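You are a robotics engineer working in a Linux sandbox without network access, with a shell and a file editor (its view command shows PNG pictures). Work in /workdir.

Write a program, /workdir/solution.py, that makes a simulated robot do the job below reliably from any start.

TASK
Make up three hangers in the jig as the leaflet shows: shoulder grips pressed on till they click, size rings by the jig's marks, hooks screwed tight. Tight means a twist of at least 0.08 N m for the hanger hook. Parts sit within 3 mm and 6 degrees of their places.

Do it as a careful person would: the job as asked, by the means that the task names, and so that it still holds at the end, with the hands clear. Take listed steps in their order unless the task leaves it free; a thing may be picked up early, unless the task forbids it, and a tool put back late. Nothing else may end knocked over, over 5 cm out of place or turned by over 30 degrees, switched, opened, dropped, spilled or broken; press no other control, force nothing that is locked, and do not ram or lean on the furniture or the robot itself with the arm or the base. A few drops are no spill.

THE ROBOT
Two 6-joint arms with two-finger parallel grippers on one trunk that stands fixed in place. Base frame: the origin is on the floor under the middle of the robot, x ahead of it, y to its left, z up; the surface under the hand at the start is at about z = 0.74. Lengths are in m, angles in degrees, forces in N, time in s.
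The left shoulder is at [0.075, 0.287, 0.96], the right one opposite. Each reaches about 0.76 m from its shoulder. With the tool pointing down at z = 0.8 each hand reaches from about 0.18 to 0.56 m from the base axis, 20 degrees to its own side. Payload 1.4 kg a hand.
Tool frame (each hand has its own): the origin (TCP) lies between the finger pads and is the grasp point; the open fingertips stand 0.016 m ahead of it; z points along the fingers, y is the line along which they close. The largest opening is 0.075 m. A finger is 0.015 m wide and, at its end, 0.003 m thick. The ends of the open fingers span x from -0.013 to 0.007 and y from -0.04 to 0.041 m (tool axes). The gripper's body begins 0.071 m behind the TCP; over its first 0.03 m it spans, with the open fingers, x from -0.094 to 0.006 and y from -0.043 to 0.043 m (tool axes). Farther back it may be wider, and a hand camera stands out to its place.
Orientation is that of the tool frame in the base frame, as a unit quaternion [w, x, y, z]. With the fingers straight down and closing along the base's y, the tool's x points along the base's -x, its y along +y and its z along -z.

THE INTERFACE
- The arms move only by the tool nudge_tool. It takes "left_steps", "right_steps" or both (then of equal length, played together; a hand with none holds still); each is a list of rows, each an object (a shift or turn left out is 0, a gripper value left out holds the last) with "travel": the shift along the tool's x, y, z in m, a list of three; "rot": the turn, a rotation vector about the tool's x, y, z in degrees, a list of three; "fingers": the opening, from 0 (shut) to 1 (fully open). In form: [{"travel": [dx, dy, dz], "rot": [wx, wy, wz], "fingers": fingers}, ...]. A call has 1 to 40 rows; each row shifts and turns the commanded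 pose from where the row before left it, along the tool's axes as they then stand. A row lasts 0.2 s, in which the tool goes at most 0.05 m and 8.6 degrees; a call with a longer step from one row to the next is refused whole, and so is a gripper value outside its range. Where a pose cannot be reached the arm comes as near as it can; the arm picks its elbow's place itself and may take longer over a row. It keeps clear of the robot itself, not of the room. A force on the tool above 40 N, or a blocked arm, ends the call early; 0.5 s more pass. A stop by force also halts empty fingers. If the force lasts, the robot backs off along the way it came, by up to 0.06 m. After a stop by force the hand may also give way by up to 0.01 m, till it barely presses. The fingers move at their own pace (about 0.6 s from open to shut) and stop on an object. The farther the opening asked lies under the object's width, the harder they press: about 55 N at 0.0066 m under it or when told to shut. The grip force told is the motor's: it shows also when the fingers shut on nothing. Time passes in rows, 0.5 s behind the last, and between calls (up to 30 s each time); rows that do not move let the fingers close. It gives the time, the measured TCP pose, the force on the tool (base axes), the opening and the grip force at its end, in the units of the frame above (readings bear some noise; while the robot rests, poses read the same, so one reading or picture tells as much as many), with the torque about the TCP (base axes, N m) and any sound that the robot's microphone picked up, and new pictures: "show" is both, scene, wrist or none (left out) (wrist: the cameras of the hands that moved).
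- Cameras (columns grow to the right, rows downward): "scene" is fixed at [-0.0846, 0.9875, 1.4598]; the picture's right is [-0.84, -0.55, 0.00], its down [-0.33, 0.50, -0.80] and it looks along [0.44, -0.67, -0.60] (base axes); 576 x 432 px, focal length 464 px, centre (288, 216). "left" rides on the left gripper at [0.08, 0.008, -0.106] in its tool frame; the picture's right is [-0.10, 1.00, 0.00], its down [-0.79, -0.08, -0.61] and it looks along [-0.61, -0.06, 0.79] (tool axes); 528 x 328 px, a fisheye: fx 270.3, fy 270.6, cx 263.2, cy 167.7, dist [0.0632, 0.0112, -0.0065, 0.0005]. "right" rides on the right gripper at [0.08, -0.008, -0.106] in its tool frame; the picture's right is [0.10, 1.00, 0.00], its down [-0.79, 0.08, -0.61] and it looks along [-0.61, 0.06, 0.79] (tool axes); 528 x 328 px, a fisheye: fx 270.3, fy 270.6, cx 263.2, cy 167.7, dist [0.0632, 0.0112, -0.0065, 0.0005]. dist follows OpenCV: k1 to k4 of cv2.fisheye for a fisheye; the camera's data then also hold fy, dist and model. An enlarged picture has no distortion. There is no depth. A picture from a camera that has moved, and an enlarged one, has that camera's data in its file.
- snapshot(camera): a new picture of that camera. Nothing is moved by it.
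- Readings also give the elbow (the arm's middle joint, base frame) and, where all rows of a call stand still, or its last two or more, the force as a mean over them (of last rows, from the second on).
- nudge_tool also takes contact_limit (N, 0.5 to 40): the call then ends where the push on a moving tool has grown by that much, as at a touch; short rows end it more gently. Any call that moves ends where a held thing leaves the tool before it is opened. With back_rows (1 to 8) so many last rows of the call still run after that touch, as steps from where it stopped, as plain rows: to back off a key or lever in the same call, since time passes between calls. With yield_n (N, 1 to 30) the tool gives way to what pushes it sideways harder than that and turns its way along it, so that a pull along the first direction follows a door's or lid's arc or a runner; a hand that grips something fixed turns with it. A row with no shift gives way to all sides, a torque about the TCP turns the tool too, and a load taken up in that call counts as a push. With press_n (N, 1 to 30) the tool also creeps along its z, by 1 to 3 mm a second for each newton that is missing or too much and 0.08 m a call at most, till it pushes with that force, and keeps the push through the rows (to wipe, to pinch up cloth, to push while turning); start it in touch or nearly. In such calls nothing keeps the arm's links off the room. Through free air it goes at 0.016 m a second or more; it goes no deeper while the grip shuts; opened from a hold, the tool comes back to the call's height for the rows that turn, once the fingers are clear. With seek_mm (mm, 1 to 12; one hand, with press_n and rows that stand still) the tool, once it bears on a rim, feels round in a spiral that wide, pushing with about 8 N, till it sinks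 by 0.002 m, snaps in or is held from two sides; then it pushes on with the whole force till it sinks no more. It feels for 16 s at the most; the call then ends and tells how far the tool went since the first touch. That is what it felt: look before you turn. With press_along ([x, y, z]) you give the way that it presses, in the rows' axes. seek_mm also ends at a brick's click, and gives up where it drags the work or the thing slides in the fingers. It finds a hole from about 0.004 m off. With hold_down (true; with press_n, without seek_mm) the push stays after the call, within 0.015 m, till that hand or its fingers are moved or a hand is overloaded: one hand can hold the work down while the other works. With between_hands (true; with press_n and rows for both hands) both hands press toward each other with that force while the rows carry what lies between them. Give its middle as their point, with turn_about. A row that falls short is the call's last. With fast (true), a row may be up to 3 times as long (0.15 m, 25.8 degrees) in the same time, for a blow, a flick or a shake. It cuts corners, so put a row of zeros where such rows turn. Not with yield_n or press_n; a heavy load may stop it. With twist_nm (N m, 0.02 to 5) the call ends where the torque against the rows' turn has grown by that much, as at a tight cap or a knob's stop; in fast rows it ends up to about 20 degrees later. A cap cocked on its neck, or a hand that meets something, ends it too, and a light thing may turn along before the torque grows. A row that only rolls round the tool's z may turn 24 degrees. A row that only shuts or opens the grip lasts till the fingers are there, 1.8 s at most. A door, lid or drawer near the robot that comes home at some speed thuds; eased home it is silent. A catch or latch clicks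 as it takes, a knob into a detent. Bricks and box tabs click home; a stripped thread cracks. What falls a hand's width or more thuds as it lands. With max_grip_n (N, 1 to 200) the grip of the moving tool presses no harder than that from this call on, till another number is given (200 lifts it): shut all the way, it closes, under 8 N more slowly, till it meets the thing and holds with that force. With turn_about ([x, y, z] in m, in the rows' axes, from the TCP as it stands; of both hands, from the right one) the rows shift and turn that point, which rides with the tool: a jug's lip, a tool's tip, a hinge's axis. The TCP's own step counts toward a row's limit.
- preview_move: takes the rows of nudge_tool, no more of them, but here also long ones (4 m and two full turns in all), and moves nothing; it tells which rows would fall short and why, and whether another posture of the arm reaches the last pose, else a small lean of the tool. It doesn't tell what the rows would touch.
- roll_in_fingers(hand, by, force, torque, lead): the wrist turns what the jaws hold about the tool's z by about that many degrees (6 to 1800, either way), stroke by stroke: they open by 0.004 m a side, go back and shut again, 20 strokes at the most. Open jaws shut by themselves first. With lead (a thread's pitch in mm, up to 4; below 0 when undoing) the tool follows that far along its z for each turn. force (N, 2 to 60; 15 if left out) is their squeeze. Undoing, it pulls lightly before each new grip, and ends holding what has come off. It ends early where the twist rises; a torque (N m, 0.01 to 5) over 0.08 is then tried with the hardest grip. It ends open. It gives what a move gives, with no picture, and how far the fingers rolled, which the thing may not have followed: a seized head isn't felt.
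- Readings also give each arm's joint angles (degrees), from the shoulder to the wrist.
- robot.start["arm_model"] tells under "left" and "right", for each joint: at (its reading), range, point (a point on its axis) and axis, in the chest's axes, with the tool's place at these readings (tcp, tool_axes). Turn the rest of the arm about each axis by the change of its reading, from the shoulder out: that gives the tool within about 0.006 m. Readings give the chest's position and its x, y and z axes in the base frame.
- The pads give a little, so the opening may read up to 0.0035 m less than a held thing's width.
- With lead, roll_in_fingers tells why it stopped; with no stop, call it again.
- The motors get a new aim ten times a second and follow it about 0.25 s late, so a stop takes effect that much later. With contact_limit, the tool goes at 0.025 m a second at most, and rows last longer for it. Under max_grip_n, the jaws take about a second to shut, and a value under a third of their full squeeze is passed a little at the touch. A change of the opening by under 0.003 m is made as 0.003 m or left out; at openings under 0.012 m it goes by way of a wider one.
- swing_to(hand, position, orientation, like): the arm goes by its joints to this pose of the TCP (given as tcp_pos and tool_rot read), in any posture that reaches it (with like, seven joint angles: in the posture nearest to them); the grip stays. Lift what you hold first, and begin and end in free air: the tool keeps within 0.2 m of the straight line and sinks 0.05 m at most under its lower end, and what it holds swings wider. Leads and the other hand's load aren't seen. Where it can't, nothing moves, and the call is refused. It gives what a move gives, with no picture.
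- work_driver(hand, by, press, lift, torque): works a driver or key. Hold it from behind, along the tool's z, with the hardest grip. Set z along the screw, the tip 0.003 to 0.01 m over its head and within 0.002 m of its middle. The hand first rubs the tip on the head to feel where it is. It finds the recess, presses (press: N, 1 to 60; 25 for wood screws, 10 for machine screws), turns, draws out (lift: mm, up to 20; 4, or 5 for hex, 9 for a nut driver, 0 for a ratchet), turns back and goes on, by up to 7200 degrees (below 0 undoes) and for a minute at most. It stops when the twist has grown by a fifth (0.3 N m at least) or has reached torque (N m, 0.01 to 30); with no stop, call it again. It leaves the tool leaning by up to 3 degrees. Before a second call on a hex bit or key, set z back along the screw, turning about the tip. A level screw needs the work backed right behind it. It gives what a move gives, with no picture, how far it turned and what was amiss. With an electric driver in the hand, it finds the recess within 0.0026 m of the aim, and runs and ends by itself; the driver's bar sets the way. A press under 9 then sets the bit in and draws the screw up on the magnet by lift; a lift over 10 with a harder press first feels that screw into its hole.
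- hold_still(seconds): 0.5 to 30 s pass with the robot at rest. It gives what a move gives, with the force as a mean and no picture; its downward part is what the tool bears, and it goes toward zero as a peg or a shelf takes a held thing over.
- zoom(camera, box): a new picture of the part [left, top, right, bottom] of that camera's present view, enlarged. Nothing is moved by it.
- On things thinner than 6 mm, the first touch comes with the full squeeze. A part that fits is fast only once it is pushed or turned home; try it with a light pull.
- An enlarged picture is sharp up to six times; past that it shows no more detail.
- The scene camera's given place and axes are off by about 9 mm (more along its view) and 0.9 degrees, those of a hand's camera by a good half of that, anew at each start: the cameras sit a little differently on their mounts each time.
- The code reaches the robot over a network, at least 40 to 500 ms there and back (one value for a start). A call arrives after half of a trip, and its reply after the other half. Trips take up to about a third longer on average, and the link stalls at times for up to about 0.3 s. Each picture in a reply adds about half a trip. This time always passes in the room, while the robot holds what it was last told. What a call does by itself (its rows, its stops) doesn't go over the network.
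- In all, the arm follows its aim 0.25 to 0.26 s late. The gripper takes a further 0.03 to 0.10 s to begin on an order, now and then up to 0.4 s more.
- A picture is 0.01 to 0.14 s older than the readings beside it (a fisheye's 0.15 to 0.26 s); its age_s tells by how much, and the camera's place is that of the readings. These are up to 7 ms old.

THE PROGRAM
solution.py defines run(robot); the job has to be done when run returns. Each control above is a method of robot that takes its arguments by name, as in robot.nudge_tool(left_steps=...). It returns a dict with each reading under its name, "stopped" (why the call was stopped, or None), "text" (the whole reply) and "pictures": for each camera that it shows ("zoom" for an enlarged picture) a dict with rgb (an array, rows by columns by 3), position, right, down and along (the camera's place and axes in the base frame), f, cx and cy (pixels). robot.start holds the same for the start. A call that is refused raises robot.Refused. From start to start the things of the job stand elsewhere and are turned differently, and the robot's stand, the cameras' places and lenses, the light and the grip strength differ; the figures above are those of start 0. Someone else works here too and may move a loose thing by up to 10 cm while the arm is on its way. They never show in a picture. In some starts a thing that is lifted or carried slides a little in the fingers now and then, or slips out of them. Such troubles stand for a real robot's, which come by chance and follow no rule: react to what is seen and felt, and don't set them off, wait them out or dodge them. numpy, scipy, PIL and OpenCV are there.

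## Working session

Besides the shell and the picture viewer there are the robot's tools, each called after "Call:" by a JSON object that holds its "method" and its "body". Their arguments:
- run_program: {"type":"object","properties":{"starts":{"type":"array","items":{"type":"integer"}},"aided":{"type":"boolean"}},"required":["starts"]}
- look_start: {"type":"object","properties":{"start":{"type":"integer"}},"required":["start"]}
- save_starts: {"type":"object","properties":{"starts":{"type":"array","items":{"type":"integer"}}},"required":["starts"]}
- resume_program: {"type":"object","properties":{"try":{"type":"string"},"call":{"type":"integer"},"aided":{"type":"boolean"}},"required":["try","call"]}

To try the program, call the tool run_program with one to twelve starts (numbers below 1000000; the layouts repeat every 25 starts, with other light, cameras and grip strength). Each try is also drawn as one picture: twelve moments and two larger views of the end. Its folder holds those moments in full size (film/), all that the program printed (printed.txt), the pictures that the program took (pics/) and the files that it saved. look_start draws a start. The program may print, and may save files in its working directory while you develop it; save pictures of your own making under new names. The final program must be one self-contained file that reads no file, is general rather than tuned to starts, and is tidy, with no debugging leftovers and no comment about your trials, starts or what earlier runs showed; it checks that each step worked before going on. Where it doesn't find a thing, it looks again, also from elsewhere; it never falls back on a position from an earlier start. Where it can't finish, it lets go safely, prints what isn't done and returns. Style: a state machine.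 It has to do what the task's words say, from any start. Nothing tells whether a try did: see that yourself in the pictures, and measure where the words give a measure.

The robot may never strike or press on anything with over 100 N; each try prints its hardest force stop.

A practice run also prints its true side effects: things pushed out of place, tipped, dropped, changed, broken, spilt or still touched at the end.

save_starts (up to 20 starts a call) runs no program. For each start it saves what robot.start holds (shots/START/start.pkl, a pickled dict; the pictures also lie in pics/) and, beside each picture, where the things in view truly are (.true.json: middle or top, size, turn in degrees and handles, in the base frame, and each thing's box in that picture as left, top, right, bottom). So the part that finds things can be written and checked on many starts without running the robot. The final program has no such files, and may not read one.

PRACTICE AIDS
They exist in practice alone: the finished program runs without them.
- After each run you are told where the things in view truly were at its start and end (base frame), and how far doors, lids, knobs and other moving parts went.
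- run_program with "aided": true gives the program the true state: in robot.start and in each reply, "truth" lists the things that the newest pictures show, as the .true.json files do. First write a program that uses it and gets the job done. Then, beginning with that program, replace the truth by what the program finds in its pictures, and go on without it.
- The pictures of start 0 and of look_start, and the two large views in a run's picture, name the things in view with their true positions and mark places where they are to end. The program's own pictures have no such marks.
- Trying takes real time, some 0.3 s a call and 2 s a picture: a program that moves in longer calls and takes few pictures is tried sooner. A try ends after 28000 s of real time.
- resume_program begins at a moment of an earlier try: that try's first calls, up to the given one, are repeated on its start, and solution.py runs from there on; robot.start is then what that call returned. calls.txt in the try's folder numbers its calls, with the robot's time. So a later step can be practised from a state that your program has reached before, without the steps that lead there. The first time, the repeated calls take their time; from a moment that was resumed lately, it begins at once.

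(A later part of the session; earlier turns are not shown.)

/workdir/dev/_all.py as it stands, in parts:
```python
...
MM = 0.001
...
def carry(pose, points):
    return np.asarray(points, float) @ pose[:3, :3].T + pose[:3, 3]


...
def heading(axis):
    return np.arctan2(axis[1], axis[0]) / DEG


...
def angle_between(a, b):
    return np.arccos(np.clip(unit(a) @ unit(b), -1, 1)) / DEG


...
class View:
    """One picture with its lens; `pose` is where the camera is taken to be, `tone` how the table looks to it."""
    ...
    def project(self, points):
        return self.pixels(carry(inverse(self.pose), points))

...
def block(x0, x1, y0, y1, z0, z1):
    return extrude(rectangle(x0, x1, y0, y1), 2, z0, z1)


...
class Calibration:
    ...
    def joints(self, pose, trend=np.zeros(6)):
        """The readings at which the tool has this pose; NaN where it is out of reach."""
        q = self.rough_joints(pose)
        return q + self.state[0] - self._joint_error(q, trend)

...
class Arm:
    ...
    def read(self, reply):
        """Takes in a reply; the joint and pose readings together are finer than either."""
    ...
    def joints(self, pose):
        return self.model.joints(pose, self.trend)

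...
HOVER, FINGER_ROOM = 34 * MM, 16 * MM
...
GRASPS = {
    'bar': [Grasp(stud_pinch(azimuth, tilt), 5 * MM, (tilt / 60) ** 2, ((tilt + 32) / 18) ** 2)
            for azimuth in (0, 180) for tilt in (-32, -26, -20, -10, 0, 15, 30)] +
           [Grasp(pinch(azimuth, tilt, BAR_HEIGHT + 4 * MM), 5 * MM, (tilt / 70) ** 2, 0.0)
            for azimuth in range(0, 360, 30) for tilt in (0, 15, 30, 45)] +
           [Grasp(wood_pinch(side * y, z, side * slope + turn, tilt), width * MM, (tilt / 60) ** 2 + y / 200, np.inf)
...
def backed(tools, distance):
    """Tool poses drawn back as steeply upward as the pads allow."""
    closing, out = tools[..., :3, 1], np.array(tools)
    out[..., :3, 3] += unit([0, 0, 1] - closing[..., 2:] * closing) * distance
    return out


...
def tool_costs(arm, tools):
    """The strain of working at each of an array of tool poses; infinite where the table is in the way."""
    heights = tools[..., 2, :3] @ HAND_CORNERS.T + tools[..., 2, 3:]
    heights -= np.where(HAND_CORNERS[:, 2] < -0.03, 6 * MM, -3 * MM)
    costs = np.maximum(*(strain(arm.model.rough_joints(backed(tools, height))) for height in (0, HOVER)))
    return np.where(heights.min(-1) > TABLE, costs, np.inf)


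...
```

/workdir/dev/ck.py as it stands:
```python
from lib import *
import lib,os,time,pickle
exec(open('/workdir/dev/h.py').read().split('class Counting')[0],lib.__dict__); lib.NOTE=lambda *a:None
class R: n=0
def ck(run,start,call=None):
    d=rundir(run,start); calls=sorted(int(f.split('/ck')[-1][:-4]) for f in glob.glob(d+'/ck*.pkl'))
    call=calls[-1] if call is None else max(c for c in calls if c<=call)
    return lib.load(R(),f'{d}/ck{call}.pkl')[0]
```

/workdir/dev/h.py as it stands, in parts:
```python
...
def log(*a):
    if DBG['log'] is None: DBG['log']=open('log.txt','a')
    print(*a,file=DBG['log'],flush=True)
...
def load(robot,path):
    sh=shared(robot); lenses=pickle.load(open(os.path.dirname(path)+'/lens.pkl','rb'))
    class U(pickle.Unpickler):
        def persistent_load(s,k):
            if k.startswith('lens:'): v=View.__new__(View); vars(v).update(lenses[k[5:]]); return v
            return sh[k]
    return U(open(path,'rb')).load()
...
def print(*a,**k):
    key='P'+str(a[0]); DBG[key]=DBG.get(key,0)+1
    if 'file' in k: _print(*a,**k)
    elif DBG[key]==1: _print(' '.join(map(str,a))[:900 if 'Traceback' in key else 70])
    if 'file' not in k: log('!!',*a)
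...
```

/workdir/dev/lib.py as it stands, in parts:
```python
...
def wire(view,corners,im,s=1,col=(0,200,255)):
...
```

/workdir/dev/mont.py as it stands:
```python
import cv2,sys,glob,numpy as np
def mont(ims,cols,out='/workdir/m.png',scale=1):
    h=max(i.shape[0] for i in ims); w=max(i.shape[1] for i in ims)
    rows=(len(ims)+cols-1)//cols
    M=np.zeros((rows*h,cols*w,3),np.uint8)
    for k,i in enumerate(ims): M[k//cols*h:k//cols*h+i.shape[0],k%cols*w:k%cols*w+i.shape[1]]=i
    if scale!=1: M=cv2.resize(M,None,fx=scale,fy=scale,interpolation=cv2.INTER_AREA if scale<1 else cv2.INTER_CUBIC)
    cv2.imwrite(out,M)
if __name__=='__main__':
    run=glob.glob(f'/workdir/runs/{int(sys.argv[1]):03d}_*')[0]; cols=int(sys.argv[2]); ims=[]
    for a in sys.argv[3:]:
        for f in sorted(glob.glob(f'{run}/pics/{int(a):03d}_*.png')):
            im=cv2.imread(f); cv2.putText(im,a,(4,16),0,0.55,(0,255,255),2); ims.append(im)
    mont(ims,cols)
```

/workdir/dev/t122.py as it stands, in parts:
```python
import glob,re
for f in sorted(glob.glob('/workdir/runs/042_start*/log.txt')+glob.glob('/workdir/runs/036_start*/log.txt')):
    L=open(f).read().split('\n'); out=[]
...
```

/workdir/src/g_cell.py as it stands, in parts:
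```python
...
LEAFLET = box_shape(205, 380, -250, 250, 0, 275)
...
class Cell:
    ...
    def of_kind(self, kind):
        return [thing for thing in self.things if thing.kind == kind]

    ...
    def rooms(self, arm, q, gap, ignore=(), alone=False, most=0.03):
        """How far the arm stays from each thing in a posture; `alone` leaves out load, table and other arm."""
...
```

```bash
cd /workdir && sed -n 205,341p src/b_vision.py; sed -n 60,133p src/c_parts.py
```

```text
class Trace:
    """The edges of a picture that lie near a shape's outline."""

    def __init__(self, view, shape, pose, screens, reach, most=700):
        self.view, self.to_camera = view, inverse(view.pose)
        points, tangents = shape.outline(carry(inverse(pose), view.pose[:3, 3]))
        seen = np.flatnonzero(unhidden(view, carry(pose, points), screens))
        if len(seen) > most:
            seen = seen[np.linspace(0, len(seen) - 1, most).astype(int)]
        points, tangents = points[seen], tangents[seen]
        pixels = view.project(carry(pose, points))
        along = view.project(carry(pose, points + tangents * 1e-5)) - pixels
        length = np.linalg.norm(along, axis=1)
        keep = length > 0.25 * np.median(length) if len(length) else np.zeros(0, bool)
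        self.points, self.pixels, along = points[keep], pixels[keep], unit(along[keep])
        self.normals = np.c_[-along[:, 1], along[:, 0]]
        self.offsets = self.strength = np.zeros((len(self.points), 1))
        if len(self.points):
            self._find_edges(along, reach)

    def _find_edges(self, along, reach):
        steps = np.arange(-reach - 1.5, reach + 1.6, 0.5)
        line = self.pixels[:, None] + steps[:, None] * self.normals[:, None]
        strands = [self.view.sample(line + k * along[:, None]) for k in (-1.5, 0, 1.5)]
        profile = sum(strands) / 3
        across = np.linalg.norm(profile[:, 2:] - profile[:, :-2], axis=2)
        lengthwise = np.linalg.norm(strands[2] - strands[0], axis=2)[:, 2:-2] / 3
        before, here, after = across[:, :-2], across[:, 1:-1], across[:, 2:]
        peak = (here >= before) & (here > after) & (lengthwise < 0.6 * here)
        contrast = here / (0.5 * profile[:, 2:-2].mean(2) + 40)
        strength = np.where(peak, np.clip((contrast - 0.02) / 0.07, 0, 1), 0)
        offsets = steps[2:-2] + 0.25 * (after - before) / np.maximum(2 * here - before - after, 1e-3)
        best = np.argsort(-strength + 1e-3 * abs(steps[2:-2]), axis=1)[:, :6]
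        self.offsets, self.strength = np.take_along_axis(offsets, best, 1), np.take_along_axis(strength, best, 1)

    def pull(self, pose, width):
        """Per point: how far the edge lies off (px), a weight, and the change per step of the pose."""
        placed = self.to_camera @ pose
        local = carry(placed, self.points)
        pixels = self.view.pixels(local)
        gaps = self.offsets - ((pixels - self.pixels) * self.normals).sum(1)[:, None]
        likely = self.strength * np.exp(-0.5 * (gaps / width) ** 2)
        total = likely.sum(1) + 1e-9
        slope = np.stack([((self.view.pixels(local + 1e-6 * axis) - pixels) * self.normals).sum(1) * 1e6
                          for axis in placed[:3, :3].T], 1)
        return (likely * gaps).sum(1) / total, total / (total + 0.25), np.c_[slope, np.cross(self.points, slope)]


class Fit:
    """A shape's pose fitted to pictures, from a guess whose doubt is given per axis of the shape (m, rad)."""

    def __init__(self, shape, views, guess, doubt, screens=(), reaches=(8, 4, 2), start=None, most=700):
        doubt = np.asarray(doubt, float)
        prior = np.diag(doubt ** -2.0) if doubt.ndim == 1 else np.linalg.inv(doubt)
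        self.pose = guess if start is None else start
        self.information, self.support, self.count = np.zeros((6, 6)), 0.0, 0
        for reach in reaches:
            traces = [Trace(view, shape, self.pose, screens, reach, most) for view in views]
            self.count = sum(len(trace.points) for trace in traces)
            if self.count < 8:
                self.support = 0.0
                break
            for width in np.geomspace(reach / 2, max(reach / 5, 0.6), 4):
                gaps, weights, slopes = map(np.concatenate, zip(*(t.pull(self.pose, width) for t in traces)))
                noise = max(width / 2, 0.4) ** 2 + (MODEL_ERROR * np.linalg.norm(slopes[:, :3], axis=1)) ** 2
                weights = weights / (noise * max(1.0, weights.sum() / (INDEPENDENT_EDGES * len(views))))
                self.information = slopes.T @ (slopes * weights[:, None])
                pull = slopes.T @ (weights * gaps) - prior @ step_between(guess, self.pose)
                self.pose = self.pose @ from_step(np.linalg.solve(self.information + prior, pull))
            self.support = np.concatenate([t.pull(self.pose, 0.9)[1] for t in traces]).mean() / 0.8
        self.covariance, moved = np.linalg.inv(self.information + prior), step_between(guess, self.pose)
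        self.surprise = moved @ prior @ moved


def best_shifts(view, shape, pose, screens, reach, count=3):
    """Shifts (px) of a shape's outline within the reach that lay it best on the picture's edges."""
    trace = Trace(view, shape, pose, screens, 1, 400)
    if len(trace.points) < 8:
        return []
    light = 0.5 * view.smooth.mean(2) + 40
    gx, gy = (cv2.Sobel(view.smooth, cv2.CV_32F, a, b, scale=1 / 8) for a, b in ((1, 0), (0, 1)))
    bins = np.round(np.arctan2(trace.normals[:, 1], trace.normals[:, 0]) * 8 / np.pi).astype(int) % 8
    score = np.zeros((2 * reach + 1, 2 * reach + 1), np.float32)
    for k in np.unique(bins):
        c, s = np.float32(np.cos(k * np.pi / 8)), np.float32(np.sin(k * np.pi / 8))
        edge = np.linalg.norm(c * gx + s * gy, axis=2) - 1.5 * np.linalg.norm(c * gy - s * gx, axis=2)
        edge = cv2.dilate(np.clip((edge / light - 0.02) / 0.08, 0, 1), np.ones((3, 3)))
        edge = np.pad(cv2.GaussianBlur(edge, (0, 0), 1.2), reach, constant_values=edge.mean())
        for u, v in np.round(trace.pixels[bins == k]).astype(int):
            score += edge[v:v + 2 * reach + 1, u:u + 2 * reach + 1]
    rows, cols = np.nonzero(score == cv2.dilate(score, np.ones((9, 9))))
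    order = np.argsort(-score[rows, cols])[:count]
    return [(trace.pixels.mean(0), np.array([cols[i], rows[i]]) - reach) for i in order]


def colour_share(views, thing, pose, screens):
    """How much of a thing at this pose, as far as it is in sight, has the thing's colour."""
    points, hits = carry(pose, thing.shape.core), [[False]]
    for view in views:
        pixels = view.project(points[unhidden(view, points, screens)])
        hits += [view.shows(thing.colour, pixels[None])[0]] if len(pixels) else []
    return np.concatenate(hits).mean()


def shifted_starts(view, shape, pose, doubt, screens):
    """Poses, swung about the eye from this one, whose outlines lie best on the picture's edges."""
    eye = shift(*view.pose[:3, 3])
    distance = np.linalg.norm(carry(pose, shape.middle) - eye[:3, 3])
    reach = int(np.clip(3 * np.sqrt(doubt.diagonal()[:3].max()) * view.focal[0] / distance, 8, 150))
    turns = [np.cross(view.rays(middle), view.rays(middle + offset))
             for middle, offset in best_shifts(view, shape, pose, screens, reach)]
    return [eye @ from_step(np.r_[0, 0, 0, turn]) @ inverse(eye) @ pose for turn in turns]


def search_fit(thing, views, guess, doubt, screens, starts=(), rounds=5):
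    """The best Fit for a guess that may be many pixels off; the doubt is a covariance.

    Till a fit is beyond doubt, the search begins anew, in turn near the guess and near the best fit so far.
    """
    fits = [Fit(thing.shape, views, guess, doubt, screens, start=start) for start in (guess, *starts)]
    trial, random = guess, np.random.default_rng(0)
    for attempt in range(rounds):
        for view in views:
            for start in shifted_starts(view, thing.shape, trial, doubt, screens):
                fit = Fit(thing.shape, [view], guess, doubt, screens, (10, 6, 4, 2), start)
                fits.append(Fit(thing.shape, views, guess, doubt, screens, start=fit.pose) if views[1:] else fit)
        most = max(fit.count for fit in fits) + 1
        for fit in fits:
            fit.share = colour_share(views, thing, fit.pose, screens)
            fit.score = fit.support * np.sqrt(fit.count / most) + 0.3 * fit.share - 0.006 * fit.surprise
        fits = [max(fits, key=lambda fit: fit.score)]
        if fits[0].support > FULL_SUPPORT or most <= FEWEST_EDGES:
            break
        trial = (guess, fits[0].pose)[attempt % 2] @ from_step(random.multivariate_normal(np.zeros(6), doubt / 2))
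    best = fits[0]
    best.good = best.count >= FEWEST_EDGES and best.support > max(thing.least_support, 0.72 - 0.5 * best.share)
    return best
    edges = rim(10.03, 0.7) + rim(10.03, 13.15) + rim(9.3, 14) + rim(2.9, 13.9)
    return Shape([np.vstack([extrude(disc(10.03), 2, 0.7, 13.15), extrude(disc(9.3), 2, 0, 13.9)])],
                 edges + path_edges(np.linspace((0, 0, 0.7), (0, 0, 13.15), 20), 10.03), MM)


def make_hook():
    """Origin: middle of the ferrule's mouth; the loop lies in the x-z plane and is open toward +x."""
    turns = np.linspace(236, -15, 15) * DEG
    wire = np.vstack([[(0, 0, 18.5), (0, 0, 32)], np.c_[22 * np.cos(turns), 0 * turns, 59.8 + 22 * np.sin(turns)]])
    edges = rim(6.42, 0) + rim(6.42, 14) + path_edges(np.linspace((0, 0, 0), (0, 0, 14), 25), 6.42)
    rods = [rounded(np.array([a, b]) * MM, 1.2) for a, b in zip(wire[:-2:2], wire[2::2])]
    return Shape([np.vstack([extrude(disc(6.42), 2, 0, 14), extrude(disc(2.2), 2, 14, 18.5)])] + rods,
                 edges + path_edges(wire, 1.7), 1.5 * MM)


def make_holder():
    """Origin: middle of the underside; the pegs stand along x."""
    plate = block(-94.7, 94.7, -21.75, 21.75, 0, 11.6)
    return Shape([plate], prism_edges(plate))


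JIG, BAR, GRIP, RING, HOOK, HOLDER = make_jig(), make_bar(), make_grip(), make_ring(), make_hook(), make_holder()
STUD = make_stud()


# ---------------------------------------------------------------- the robot (link and tool frames)

def box_shape(*sizes):
    corners = block(*sizes)
    return Shape([corners], prism_edges(corners), 10 * MM)


LIMBS = {1: box_shape(-38, 38, -45, 45, 40, 290), 2: box_shape(-92, 25, -42, 42, -20, 250),
         3: box_shape(-40, 40, -42, 42, -20, 105)}


def camera_mount(hand):
    s = SIDE[hand]
    along = unit([-0.609, -0.0597 * s, 0.791])
    down = unit(np.cross(along, [-0.0975 * s, 0.9952, 0]))
    pose = shift(0.08, 0.008 * s, -0.106)
    pose[:3, :3] = np.c_[np.cross(down, along), down, along]
    return pose


def finger_points(points, side, gap):
    return (np.array(points, float) + [0, gap / MM / 2, 0]) * [1, side, 1]


def finger_outline(gap):
    """The edges of both fingers that their own camera sees against the room."""
    inner = [(6.7, 0, 15.4), (-2.4, 0, 15.2), (-11.8, -0.1, 7.5), (-19.1, -0.1, -2.2), (-39.3, 0.5, -30.6)]
    outer = [(6.7, 2.6, 15.4), (7.3, 7.05, -12.1), (7.6, 13.4, -28.2), (8.1, 22.9, -52.6)]
    core = [(6.5, 0.2, 15), (-2.2, 0.2, 15), (-17.5, 0.2, -2), (6.7, 0.2, -2), (6.5, 2.3, 15), (7, 6.7, -12)]
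    edges = [edge for side in (-1, 1) for path in (inner, outer, [(6.7, 0.7, 16.1), (6.7, 2, 16.1)])
             for edge in path_edges(finger_points(path, side, gap))]
    return Shape([finger_points(core, side, gap) * MM for side in (-1, 1)], edges, MM)


@functools.lru_cache(maxsize=None)
def hand_shape(gap_mm, with_camera=True):
    """Fingers, body and camera, for what they hide and what they may hit."""
    tip = [(6.7, 0, 16), (-2.4, 0, 16), (6.7, 2.6, 16), (-2.4, 2.6, 16), (-11.8, 0, 7.5), (-11.8, 3.5, 7.5),
           (7.3, 0, -12), (7.3, 7, -12), (-26.5, 0, -12), (-26.5, 5, -12)]
    root = tip[6:] + [(8.3, 2, -71), (8.1, 24, -52), (8.3, 27, -71), (-39.3, 0.5, -30.6), (-88, 2, -53),
                      (-88, 2, -71), (-88, 24, -71), (-88, 20, -53)]
    solids = [finger_points(points, side, gap_mm * MM) * MM for side in (-1, 1) for points in (tip, root)]
    rail = max(46, gap_mm / 2 + 25)
    solids += [block(-94, 9, -rail, rail, -96, -64), extrude(disc(33, 8) - [44, 0], 2, -200, -96)]
    camera = extrude([(91, -97.5), (108, -119.5), (86, -137), (69, -114.5)], 1, -22, 22)
    solids += [camera, extrude([(80, -112), (90, -133), (-15, -150), (-15, -122)], 1, -16, 16)] * with_camera
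    return Shape(solids, [(corners[a], corners[b], 0.0) for corners in solids
                          for a, b in {tuple(sorted(pair)) for face in ConvexHull(corners).simplices
                                       for pair in itertools.combinations(face, 2)}], 6 * MM)
```

```bash
cd /workdir && grep -n "hook" runs/042_start56/log.txt | head -40 | cut -c1-140; cat dev/ed.py dev/om.py
```

```text
83:  o78 c58 r hook 0.48/279/0.58/1 BAD | -0.1 -0.0 0.4 0.3 -0.7 1.5
84:  o79 c58 r hook 0.47/279/0.61/1 BAD | -0.2 -0.1 0.5 0.1 -0.2 -3.1
85:  o80 c58 r hook 0.80/279/0.88/1 | -0.5 -0.2 0.7 -0.1 0.1 -0.1
86:  o81 c58 r hook 0.52/260/0.66/1 BAD | 0.0 -0.2 0.1 -1.1 -0.2 -10.4
87:  o82 c58 r hook 0.49/276/0.54/1 BAD | -0.1 -0.0 0.3 0.6 -0.9 1.2
88:  o83 c58 r hook 0.49/251/0.61/1 BAD | -0.4 -0.2 0.6 -0.3 0.4 -11.2
89:  o84 c58 r hook 0.92/273/0.97/1 | -0.5 -0.2 0.8 -0.1 0.1 0.3
90:  o85 c59 r hook 0.38/243/0.61/1 BAD | 1.1 -0.1 -0.1 -0.2 -1.3 1.7
91:  o86 c59 r hook 0.40/247/0.70/2 BAD | 1.4 0.0 -0.1 0.2 -1.9 2.6
92:  o87 c59 r hook 0.77/247/0.87/2 | -0.4 -0.3 1.0 -0.1 0.1 0.7
93:  o88 c59 r hook 0.47/238/0.71/3 BAD | 1.4 -0.3 -0.4 -1.7 -1.3 -4.3
94:  o89 c59 r hook 0.35/240/0.59/0 BAD | 0.7 -0.1 0.2 0.1 -0.8 0.7
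95:  o90 c59 r hook 0.42/248/0.76/1 BAD | -0.3 -0.2 0.8 0.1 0.6 0.6
96:  o91 c59 r hook 0.91/246/0.96/2 | -0.5 -0.3 1.1 -0.1 -0.0 0.4
97:  o92 c60 r hook 0.31/214/0.62/0 BAD | 0.9 -0.1 0.3 -0.4 -0.1 -1.6
98:  o93 c60 r hook 0.52/209/0.68/3 BAD | 1.7 0.2 -0.5 0.8 0.5 19.9
99:  o94 c60 r hook 0.86/214/0.91/2 | -0.2 -0.2 1.1 -0.1 0.2 0.4
640:CHOOSE call 940 cpu 188 [the hook of the far hanger] 
641:PICK call 940 cpu 189 [the hook of the far hanger] hook at 0.463 -0.197 left w48 final tilt 67>67
642:  o475 c946 l hook 0.86/151/0.96/3 | 1.9 -1.0 0.3 -0.9 -2.0 -4.6
643:  o476 c949 l hook 0.88/235/0.99/1 | -1.7 -1.3 0.0 -0.3 0.6 0.5
644:  o477 c952 l hook 0.88/224/0.99/0 | -0.3 -0.1 -0.1 -0.2 0.3 0.3
646:  o478 c959 l hook* 0.87/225/0.99/0 | 0.6 0.2 0.3 -0.2 -0.5 0.5
647:DELIVER call 959 cpu 190 [the hook of the far hanger] 
649:  o480 c963 l hook* 0.88/224/0.95/1 | -0.8 0.1 0.2 0.3 -0.4 0.0
651:  o482 c967 l hook* 0.88/223/0.95/0 | -0.1 0.0 -0.0 -0.1 0.1 0.3
657:  o486,487 c972 l hook* 0.91/368/0.97/2 | 0.1 0.0 -0.1 0.2 -0.1 2.7
664:  o490,491 c981 l hook* 0.85/358/0.97/0 | -0.6 0.1 -0.0 0.4 0.2 0.8
671:  o494,495 c989 l hook* 0.88/355/0.97/0 | -0.3 -0.0 0.1 -0.0 0.1 -0.4
678:  o498,499 c994 l hook* 0.88/356/0.97/0 | 0.2 -0.0 -0.0 0.0 -0.1 0.2
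684:  o502,503 c1000 l hook* 0.82/389/0.93/3 | 3.2 0.0 0.3 -0.1 -1.7 0.6
688:  o506 c1005 l hook 0.90/237/0.99/2 | 0.2 -0.5 0.3 1.2 0.4 -1.9
690:FASTEN call 1005 cpu 199 [the hook of the far hanger] 
693:  o509 c1012 l hook 0.91/267/0.97/0 | -0.4 0.3 0.3 -0.1 0.1 1.6
706:  o512 c1036 l hook 0.89/272/0.96/0 | -0.3 0.2 -0.2 -0.0 0.1 0.7
718:  o515 c1057 l hook 0.88/267/0.98/0 | -0.3 0.2 -0.5 -0.1 0.3 2.1
730:  o518 c1078 l hook 0.90/269/0.97/0 | -0.3 0.2 -0.4 -0.1 0.1 0.7
742:  o521 c1098 l hook 0.89/267/0.98/0 | -0.3 0.3 -0.3 -0.2 0.2 2.0
754:  o524 c1118 l hook 0.91/267/0.97/0 | -0.3 0.3 -0.4 -0.1 0.1 1.7
766:  o527 c1141 l hook 0.89/268/0.97/0 | -0.3 0.3 -0.4 -0.1 0.1 1.5
def sub(p,a,b,n=1):
    p='/workdir/'+(p if '/' in p else __import__('glob').glob(f'/workdir/src/{p}_*.py')[0][9:])
    s=open(p).read(); assert s.count(a)>=1,(p,a); open(p,'w').write(s.replace(a,b) if n==0 else s.replace(a,b,n))
def cut(p,a,b,new):
    p='/workdir/'+(p if '/' in p else __import__('glob').glob(f'/workdir/src/{p}_*.py')[0][9:])
    s=open(p).read(); i=s.index(a); j=s.index(b,i+1) if b else len(s); open(p,'w').write(s[:i]+new+s[j:])
# python3 dev/om.py RUN[:start] COLS SCALE n...  -> montage of overlay pictures
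import sys,glob,cv2
from mont import mont
r=sys.argv[1].split(':'); run=sorted(glob.glob(f'/workdir/runs/{int(r[0]):03d}_start'+(r[1] if len(r)>1 else '*')))[0]
mont([cv2.imread(f'{run}/o{int(n):03d}.jpg') if n.isdigit() else cv2.imread(sorted(glob.glob(f'{run}/{n}*'))[0]) for n in sys.argv[4:]],int(sys.argv[2]),scale=float(sys.argv[3]))
```

```bash
cd /workdir && grep -n "!!\|PICK call" runs/042_start43/log.txt | cut -c1-160; cd dev; cat > t130.py <<'E'
from ck import *
import lib
job=ck(42,43); cell=job.cell
print(job.place, [(t.kind,np.round(t.pose[:2,3],3)) for t in cell.things])
g=[t for t in cell.of_kind('grip') if all(p.thing is not t for p in job.places)][0]
print(g.pose[:3,3],heading(g.pose[:3,0]))
for arm in cell.arms:
    for gr in GRASPS['grip']:
        tool=g.pose@gr.pose
        c=tool_costs(arm,tool)
        if np.isfinite(c):
            q=arm.model.joints(backed(tool,2.5*MM)); 
            r=cell.rooms(arm,q,gr.width+FINGER_ROOM,[g],True); r2=cell.rooms(arm,arm.model.joints(backed(tool,HOVER)),gr.width+FINGER_ROOM,[g],True)
            print(arm.hand,round(gr.width/MM),f'tilt {angle_between(tool[:3,2],[0,0,-1]):.0f} az {heading(tool[:3,2]):.0f} c {c:.2f}',np.round(q),r.argmin(),round(r.min()/MM,1),r2.argmin(),round(r2.min()/MM,1))
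E
python3 t130.py
```

```text
119:PICK call 87 cpu 32 [the bar of the far hanger] bar at 0.415 0.459 left w5 final tilt 20>70
155:PICK call 146 cpu 43 [the bar of the middle hanger] bar at 0.453 0.602 left w26 relay tilt 18>18
169:PICK call 181 cpu 45 [the bar of the middle hanger] bar at 0.357 0.588 left w5 final tilt 32>58
217:PICK call 256 cpu 65 [the bar of the near hanger] bar at 0.431 0.007 right w5 final tilt 20>70
248:PICK call 312 cpu 77 [the left grip of the far hanger] grip at 0.315 0.042 left w32 final tilt 10>10
289:PICK call 379 cpu 86 [the right grip of the far hanger] grip at 0.273 0.342 left w32 final tilt 16>16
333:PICK call 448 cpu 97 [the left grip of the middle hanger] grip at 0.271 0.117 left w20 final tilt 2>2
373:PICK call 511 cpu 116 [the right grip of the middle hanger] grip at 0.236 0.196 left w32 final tilt 2>2
417:PICK call 590 cpu 130 [the left grip of the near hanger] grip at 0.323 0.107 right w32 relay tilt 34>34
431:PICK call 628 cpu 134 [the left grip of the near hanger] grip at 0.293 -0.051 left w32 final tilt 2>2
471:!! CHOOSE: no arm can bring a grip to its place
474:!! CHOOSE: no arm can bring a grip to its place
477:!! CHOOSE: no arm can bring a grip to its place
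480:!! CHOOSE: no arm can bring a grip to its place
483:!! CHOOSE: no arm can bring a grip to its place
486:!! CHOOSE: no arm can bring a grip to its place
489:!! CHOOSE: no arm can bring a grip to its place
492:!! CHOOSE: no arm can bring a grip to its place
495:!! CHOOSE: no arm can bring a grip to its place
498:!! CHOOSE: no arm can bring a grip to its place
501:!! CHOOSE: no arm can bring a grip to its place
504:!! CHOOSE: no arm can bring a grip to its place
507:!! Not done: the right grip of the near hanger, the ring of the far hanger, the ring of the middle hanger, the ring of the near hanger, the hook of the far 
508:!! calls 763 cpu 158 done 8 MB 148
the right grip of the near hanger [('holder', array([ 0.56, -0.18])), ('bar', array([0.37, 0.22])), ('ring', array([ 0.42, -0.26])), ('ring', array([ 0.27, -0.13])), ('ring', array([ 0.4 , -0.17])), ('grip', array([0.44, 0.07])), ('grip', array([0.44, 0.38])), ('grip', array([0.51, 0.07])), ('grip', array([0.51, 0.38])), ('grip', array([0.37, 0.38])), ('bar', array([0.44, 0.22])), ('bar', array([0.51, 0.23])), ('grip', array([0.64, 0.5 ])), ('hook', array([ 0.49, -0.17])), ('hook', array([ 0.56, -0.18])), ('hook', array([ 0.63, -0.19]))]
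[0.64 0.5  0.74] 1.9227793130266642
left 32 tilt 34 az 2 c 0.08 [-20.  66.  53.  24.  81. -15.] 17 -29.9 17 -29.9
left 32 tilt 40 az 2 c 0.00 [-21.  61.  66.  10.  79. -15.] 17 -26.4 17 -26.4
left 32 tilt 46 az 2 c 0.00 [-21.  58.  76.  -3.  77. -14.] 17 -17.5 17 -17.5
left 32 tilt 52 az 2 c 0.00 [-22.  56.  84. -15.  75. -13.] 17 -7.3 17 -7.3
left 32 tilt 46 az 2 c 0.00 [-22.  56.  79.  -4.  77. -14.] 17 -10.5 17 -10.5
left 32 tilt 49 az 2 c 0.00 [-22.  56.  83. -10.  76. -14.] 17 -4.8 17 -4.8
left 32 tilt 52 az 2 c 0.00 [-22.  55.  87. -16.  75. -13.] 17 -0.5 17 -0.5
```

```bash
cd /workdir && sed -n 1,118p runs/042_start43/log.txt | grep -n "grip\|SURVEY" | cut -c1-120
```

```text
9:SURVEY call 18 cpu 6 [the bar of the far hanger] 
19:  o14 c31 r grip 0.82/227/0.56/4 | -0.2 -0.4 -1.4 -0.3 0.0 3.5
20:  o15 c31 r grip 0.82/227/0.56/5 | -0.2 -0.4 -1.4 -0.2 0.1 18.4
21:  o16 c31 r grip 0.82/227/0.56/4 | -0.2 -0.3 -1.5 -0.2 -0.1 -11.4
22:  o17 c31 r grip 0.35/239/0.51/2 BAD | -2.1 -6.2 0.1 0.0 0.3 -0.8
23:  o18 c31 r grip 0.81/227/0.56/8 | -0.2 -0.3 -1.5 -0.4 -0.1 -26.5
24:  o19 c31 r grip 0.25/241/0.49/2 BAD | 1.4 -5.8 0.3 0.1 0.1 4.9
25:  o20 c31 r grip 0.33/232/0.58/2 BAD | -2.7 0.2 0.1 -0.1 0.2 -15.4
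26:  o21 c31 r grip 0.24/263/0.31/3 BAD | 8.2 1.1 -0.2 0.0 -0.1 -1.7
27:  o22 c31 r grip 0.32/225/0.53/1 BAD | -0.3 1.2 0.4 0.1 0.2 -8.5
28:  o23 c31 r grip 0.27/241/0.53/1 BAD | 0.5 2.8 0.2 -0.2 0.3 -5.6
29:  o24 c31 r grip 0.38/211/0.40/4 BAD | 0.0 -7.6 0.2 -0.5 -0.1 2.0
30:  o25 c31 r grip 0.40/239/0.33/5 BAD | 1.8 -9.6 -0.4 -0.3 -0.3 0.5
31:  o26 c32 r grip 0.90/235/0.64/1 | -1.3 -1.3 -0.7 -0.0 -0.0 -7.3
32:  o27 c33 r grip 0.81/248/0.49/9 | 0.6 -4.1 -0.8 -0.6 0.2 33.3
33:  o28 c33 r grip 0.33/246/0.56/2 BAD | 2.5 -1.2 -0.1 0.2 -0.5 -3.7
34:  o29 c33 r grip 0.81/249/0.49/6 | 0.6 -4.0 -0.8 -0.6 0.0 18.2
35:  o30 c33 r grip 0.31/246/0.58/2 BAD | 0.8 -2.4 0.6 -0.0 0.4 -1.5
36:  o31 c33 r grip 0.83/249/0.49/4 | 0.6 -3.9 -0.9 -0.6 -0.1 3.3
37:  o32 c33 r grip 0.43/264/0.33/8 BAD | -4.3 -11.3 -0.5 0.3 -0.3 -9.3
38:  o33 c33 r grip 0.83/249/0.49/5 | 0.6 -3.8 -0.9 -0.6 -0.2 -11.7
39:  o34 c33 r grip 0.56/288/0.33/11 BAD | -6.1 -11.2 -0.6 0.3 -0.8 -1.7
40:  o35 c33 r grip 0.55/253/0.49/4 BAD | 1.0 -5.1 -0.5 0.1 -0.1 -22.8
41:  o36 c33 r grip 0.18/264/0.53/1 BAD | -0.8 -1.5 -0.1 0.1 -0.5 -0.9
42:  o37 c33 r grip 0.28/237/0.56/1 BAD | -1.0 -1.1 -0.5 -0.1 0.2 2.7
43:  o38 c33 r grip 0.20/247/0.60/2 BAD | -0.2 -0.2 0.1 -0.6 0.2 -7.2
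44:  o39 c34 r grip 0.81/236/0.71/0 | 1.5 -0.7 -0.4 -0.1 -0.1 -1.4
45:  o40 c34 r grip 0.44/239/0.71/0 BAD | 0.3 -0.8 -0.0 0.0 -0.1 3.2
46:  o41 c34 r grip 0.35/234/0.51/1 BAD | -1.7 -2.7 0.3 -0.0 0.2 -4.5
47:  o42 c34 r grip 0.27/212/0.67/3 BAD | 9.1 1.4 -0.1 0.0 -0.1 2.6
48:  o43 c34 r grip 0.24/225/0.62/4 BAD | 9.0 0.9 -0.0 -0.3 -0.1 -0.2
49:  o44 c34 r grip 0.23/206/0.48/5 BAD | 9.5 -4.7 -0.6 -0.0 -0.1 -1.5
50:  o45 c34 r grip 0.26/202/0.56/2 BAD | 7.0 0.9 -0.6 -0.1 0.0 -0.5
51:  o46 c34 r grip 0.31/247/0.42/1 BAD | 1.3 -1.2 0.3 0.2 -0.1 -0.2
52:  o47 c34 r grip 0.33/215/0.42/0 BAD | 1.6 -0.6 0.0 -0.0 0.3 0.7
53:  o48 c34 r grip 0.35/206/0.47/4 BAD | 6.9 5.9 -0.4 -0.0 -0.3 -6.5
54:  o49 c34 r grip 0.52/215/0.44/3 BAD | 5.9 2.1 -0.7 -0.2 -0.4 8.5
55:  o50 c34 r grip 0.59/215/0.38/4 BAD | 6.2 -6.0 -0.8 -0.2 0.1 -0.6
56:  o51 c35 r grip 0.86/239/0.67/1 | -0.2 -2.3 -0.4 -0.1 -0.1 5.4
57:  o52 c36 r grip 0.13/286/0.00/4 BAD | -2.5 6.7 0.6 -0.3 0.1 -11.4
58:  o53 c37 r grip 0.16/271/0.00/4 BAD | -1.6 -4.8 -0.1 0.3 -0.7 -0.8
59:  o54 c38 r grip 0.27/277/0.11/6 BAD | -3.3 7.4 0.2 -0.3 0.2 22.6
60:  o55 c38 r grip 0.26/250/0.38/13 BAD | 2.9 -15.0 -0.9 0.0 -0.7 -6.9
61:  o56 c38 r grip 0.25/263/0.18/3 BAD | 1.1 3.7 0.5 -0.4 -0.3 -12.3
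62:  o57 c38 r grip 0.18/251/0.09/2 BAD | -0.2 3.6 0.1 -0.4 -0.3 8.9
63:  o58 c38 r grip 0.29/275/0.09/3 BAD | -6.7 4.5 0.4 0.0 -0.1 -7.7
64:  o59 c38 r grip 0.23/254/0.02/4 BAD | -2.0 9.0 0.6 -0.1 0.3 0.7
65:  o60 c38 r grip 0.19/295/0.20/4 BAD | -6.4 1.4 -0.3 -0.5 0.2 -12.6
66:  o61 c38 r grip 0.27/273/0.22/7 BAD | -8.7 1.6 0.2 -0.0 -0.6 -16.7
67:  o62 c38 r grip 0.16/307/0.18/5 BAD | -1.1 -0.4 -0.3 -0.8 -0.5 4.8
68:  o63 c38 r grip 0.26/279/0.22/2 BAD | 2.6 2.3 0.2 0.4 -0.2 -7.7
69:  o64 c38 r grip 0.23/270/0.20/10 BAD | -7.7 -0.1 -1.0 -1.0 0.1 11.6
70:  o65 c38 r grip 0.24/267/0.22/8 BAD | -8.3 -0.5 -0.9 -0.8 -0.1 -2.0
75:  o70 c51 l grip 0.68/219/0.89/8 | 13.6 -0.2 0.3 0.4 -0.2 1.9
76:  o71 c51 l grip 0.65/206/0.89/9 | 13.8 -0.2 0.1 0.2 -0.3 16.8
77:  o72 c51 l grip 0.65/221/0.91/7 | 12.0 -0.3 0.5 0.2 0.0 -12.9
78:  o73 c51 l grip 0.30/229/0.84/9 BAD | 4.4 -13.0 -0.4 -0.4 0.3 -3.2
79:  o74 c51 l grip 0.36/223/0.87/6 BAD | 10.0 -1.3 0.3 0.1 0.1 -16.0
80:  o75 c51 l grip 0.25/207/0.73/3 BAD | 4.8 -3.1 -0.7 -0.2 0.3 3.8
81:  o76 c51 l grip 0.25/208/0.76/4 BAD | 2.4 -9.1 0.1 -0.1 0.0 -2.0
82:  o77 c51 l grip 0.14/238/0.67/1 BAD | 2.6 -0.4 0.6 0.1 -0.3 -4.3
83:  o78 c51 l grip 0.17/237/0.62/7 BAD | 8.2 -1.6 1.1 -0.3 -0.6 -0.2
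84:  o79 c51 l grip 0.26/241/0.67/8 BAD | 6.4 -5.7 -0.8 -0.5 0.8 -6.7
85:  o80 c51 l grip 0.27/241/0.80/12 BAD | 16.4 1.8 0.5 0.0 0.3 1.5
86:  o81 c51 l grip 0.53/259/0.82/15 BAD | 17.2 5.7 0.4 0.5 0.2 2.0
```

```bash
cd /workdir && python3 dev/om.py 042:43 4 0.7 70 14 31 39; for s in runs/042_start*; do echo -n "$s "; python3 - $s <<'E'
import sys,re
L=open(sys.argv[1]+'/log.txt').read().split('READ_MARKS')[0].split('\n')
best={}
for l in L:
    m=re.match(r'\s+o\d+ c(\d+) (\w) (\w+) ([\d.]+)/(\d+)/([\d.]+)/(\d+)( BAD)?',l)
    if m and m[3] in('grip','ring','bar','holder'):
        k=(m[1],m[3]); best[k]=max(best.get(k,(0,0)),(float(m[4]),float(m[6])))
print(' | '.join(k+' '+' '.join(f'{v[0]:.2f}' for kk,v in best.items() if kk[1]==k and v[0]>0.5) for k in ('grip','ring','bar','holder')))
E
done
```

```text
runs/042_start38 grip 0.85 0.87 0.89 0.85 0.77 0.89 | ring 0.93 0.97 0.89 | bar 0.93 0.94 0.93 0.94 | holder 0.86 0.83
runs/042_start39 grip 0.92 0.75 0.88 0.78 0.91 0.88 | ring 0.93 0.95 0.96 | bar 0.93 0.94 0.94 | holder 0.57 0.89 0.92
runs/042_start40 grip 0.87 0.90 0.77 0.88 0.75 0.86 | ring 0.94 0.97 0.96 | bar 0.93 0.94 0.90 | holder 0.88 0.86
runs/042_start41 grip 0.86 0.84 0.82 0.69 0.76 0.77 | ring 0.94 0.95 0.93 | bar 0.92 0.92 0.95 | holder 0.56 0.54 0.59 0.59 0.58 0.57 0.84 0.89
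runs/042_start42 grip 0.87 0.77 0.75 0.83 0.80 0.69 | ring 0.90 0.95 0.93 | bar 0.94 0.97 0.92 | holder 0.91 0.91
runs/042_start43 grip 0.82 0.90 0.83 0.81 0.86 0.68 | ring 0.95 0.94 0.95 | bar 0.93 0.95 0.95 | holder 0.53 0.88 0.90
runs/042_start44 grip 0.88 0.88 0.83 0.86 0.80 0.80 | ring 0.95 0.95 0.90 | bar 0.94 0.89 0.92 | holder 0.86 0.91
runs/042_start51 grip 0.85 0.95 0.89 0.87 0.92 0.90 | ring 0.96 0.95 0.83 | bar 0.93 0.94 0.93 | holder 0.83 0.85
runs/042_start52 grip 0.85 0.89 0.77 0.85 0.78 0.85 | ring 0.94 0.97 0.87 | bar 0.93 0.94 0.90 | holder 0.87 0.93
runs/042_start54 grip 0.88 0.89 0.87 0.85 0.69 0.76 | ring 0.95 0.98 0.97 | bar 0.91 0.96 0.53 0.94 | holder 0.56 0.56 0.58 0.57 0.56 0.85 0.90
runs/042_start56 grip 0.93 0.88 0.84 0.91 0.83 0.81 | ring 0.96 0.97 0.98 | bar 0.92 0.93 0.93 | holder 0.56 0.88 0.94
runs/042_start59 grip 0.89 0.84 0.96 0.77 0.93 0.93 | ring 0.94 0.93 0.91 | bar 0.94 0.93 0.88 | holder 0.84 0.84
```

View /workdir/m.png

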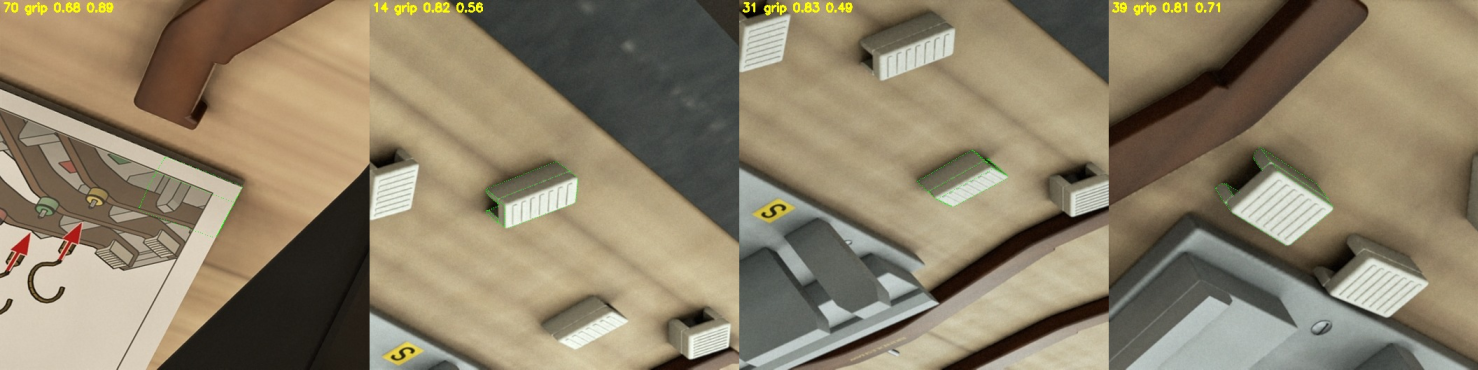

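```bash
cd /workdir && ls runs/042_start43 | head -30 | tr '\n' ' '; ls runs/042_start43/pics | head -5; ls shots | tr '\n' ' '; cat dev/lib.py | head -40
```

```text
calls.txt ck106.pkl ck146.pkl ck165.pkl ck18.pkl ck181.pkl ck204.pkl ck256.pkl ck278.pkl ck312.pkl ck332.pkl ck362.pkl ck379.pkl ck398.pkl ck429.pkl ck448.pkl ck466.pkl ck494.pkl ck511.pkl ck529.pkl ck573.pkl ck59.pkl ck590.pkl ck6.pkl ck612.pkl ck628.pkl ck650.pkl ck679.pkl ck701.pkl ck706.pkl 000_left.json
000_left.png
000_right.json
000_right.png
000_scene.json
0 1 10 11 2 3 4 5 6 7 8 9 import glob,json,pickle,sys,time
_src=''.join(open(f).read() for f in sorted(glob.glob('/workdir/src/[a-y]_*.py')))
exec(compile(_src,'/workdir/dev/_all.py','exec')); open('/workdir/dev/_all.py','w').write(_src)
from mont import mont
np.set_printoptions(precision=2,suppress=True,linewidth=200)
def rundir(run,start='*'): return sorted(glob.glob(f'/workdir/runs/{run:03d}_start{start}'))[0]
def loadpic(run,n,kind='*',start='*'):
    f=sorted(glob.glob(f'{rundir(run,start)}/pics/{n:03d}_{kind}.png'))[0]
    p=json.load(open(f[:-4]+'.json')); p['rgb']=cv2.imread(f)[:,:,::-1].copy(); return p
def overlay(view,items,s=1,screens=(),im=None,col=(0,255,0)):
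    if im is None: im=cv2.resize(view.rgb[:,:,::-1],None,fx=s,fy=s,interpolation=cv2.INTER_CUBIC)
    for shape,pose in items:
        P=carry(pose,shape.outline(carry(inverse(pose),view.pose[:3,3]))[0]); P=P[unhidden(view,P,screens)]
        uv=np.round((view.project(P)+.5)*s-.5).astype(int); im[uv[:,1],uv[:,0]]=col
    return im
def wire(view,corners,im,s=1,col=(0,200,255)):
    H=ConvexHull(corners)
    for i,(tri,nb) in enumerate(zip(H.simplices,H.neighbors)):
        for k in range(3):
            if H.equations[i,:3]@H.equations[nb[k],:3]<0.999:
                a,b=corners[np.delete(tri,k)]; uv=(view.project(a+(b-a)*np.linspace(0,1,12)[:,None])+.5)*s-.5
                cv2.polylines(im,[np.round(uv.clip(-5000,5000)).astype(np.int32)],False,col,1)
    return im
```

```bash
cd /workdir/dev && cat > t131.py <<'E'
from lib import *
ims=[]
for d in sorted(glob.glob('/workdir/runs/042_start*')):
    p=json.load(open(d+'/pics/000_scene.json')); p['rgb']=cv2.imread(d+'/pics/000_scene.png')[:,:,::-1].copy()
    v=View(p); jig=pickle.load(open(d+'/things.pkl','rb'))[0][2]
    im=cv2.resize(v.rgb[:,:,::-1],None,fx=2,fy=2,interpolation=cv2.INTER_CUBIC)
    wire(v,carry(jig,LEAFLET.corners),im,2); wire(v,carry(jig,block(-104,104,-198,198,0,10)),im,2,(0,255,0))
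    u,w=(v.project(carry(jig,[[.25,0,.1]]))[0]*2).astype(int)
    im=np.pad(im,((400,400),(400,400),(0,0)))[w+400-230:w+400+230,u+400-260:u+400+300]
    cv2.putText(im,d[-2:]+' '+' '.join(f'{x:.3f}' for x in jig[:2,3]),(4,16),0,.55,(0,255,255),2); ims.append(im)
mont(ims,4,scale=.75)
E
python3 t131.py
```

```text
(no output)
```

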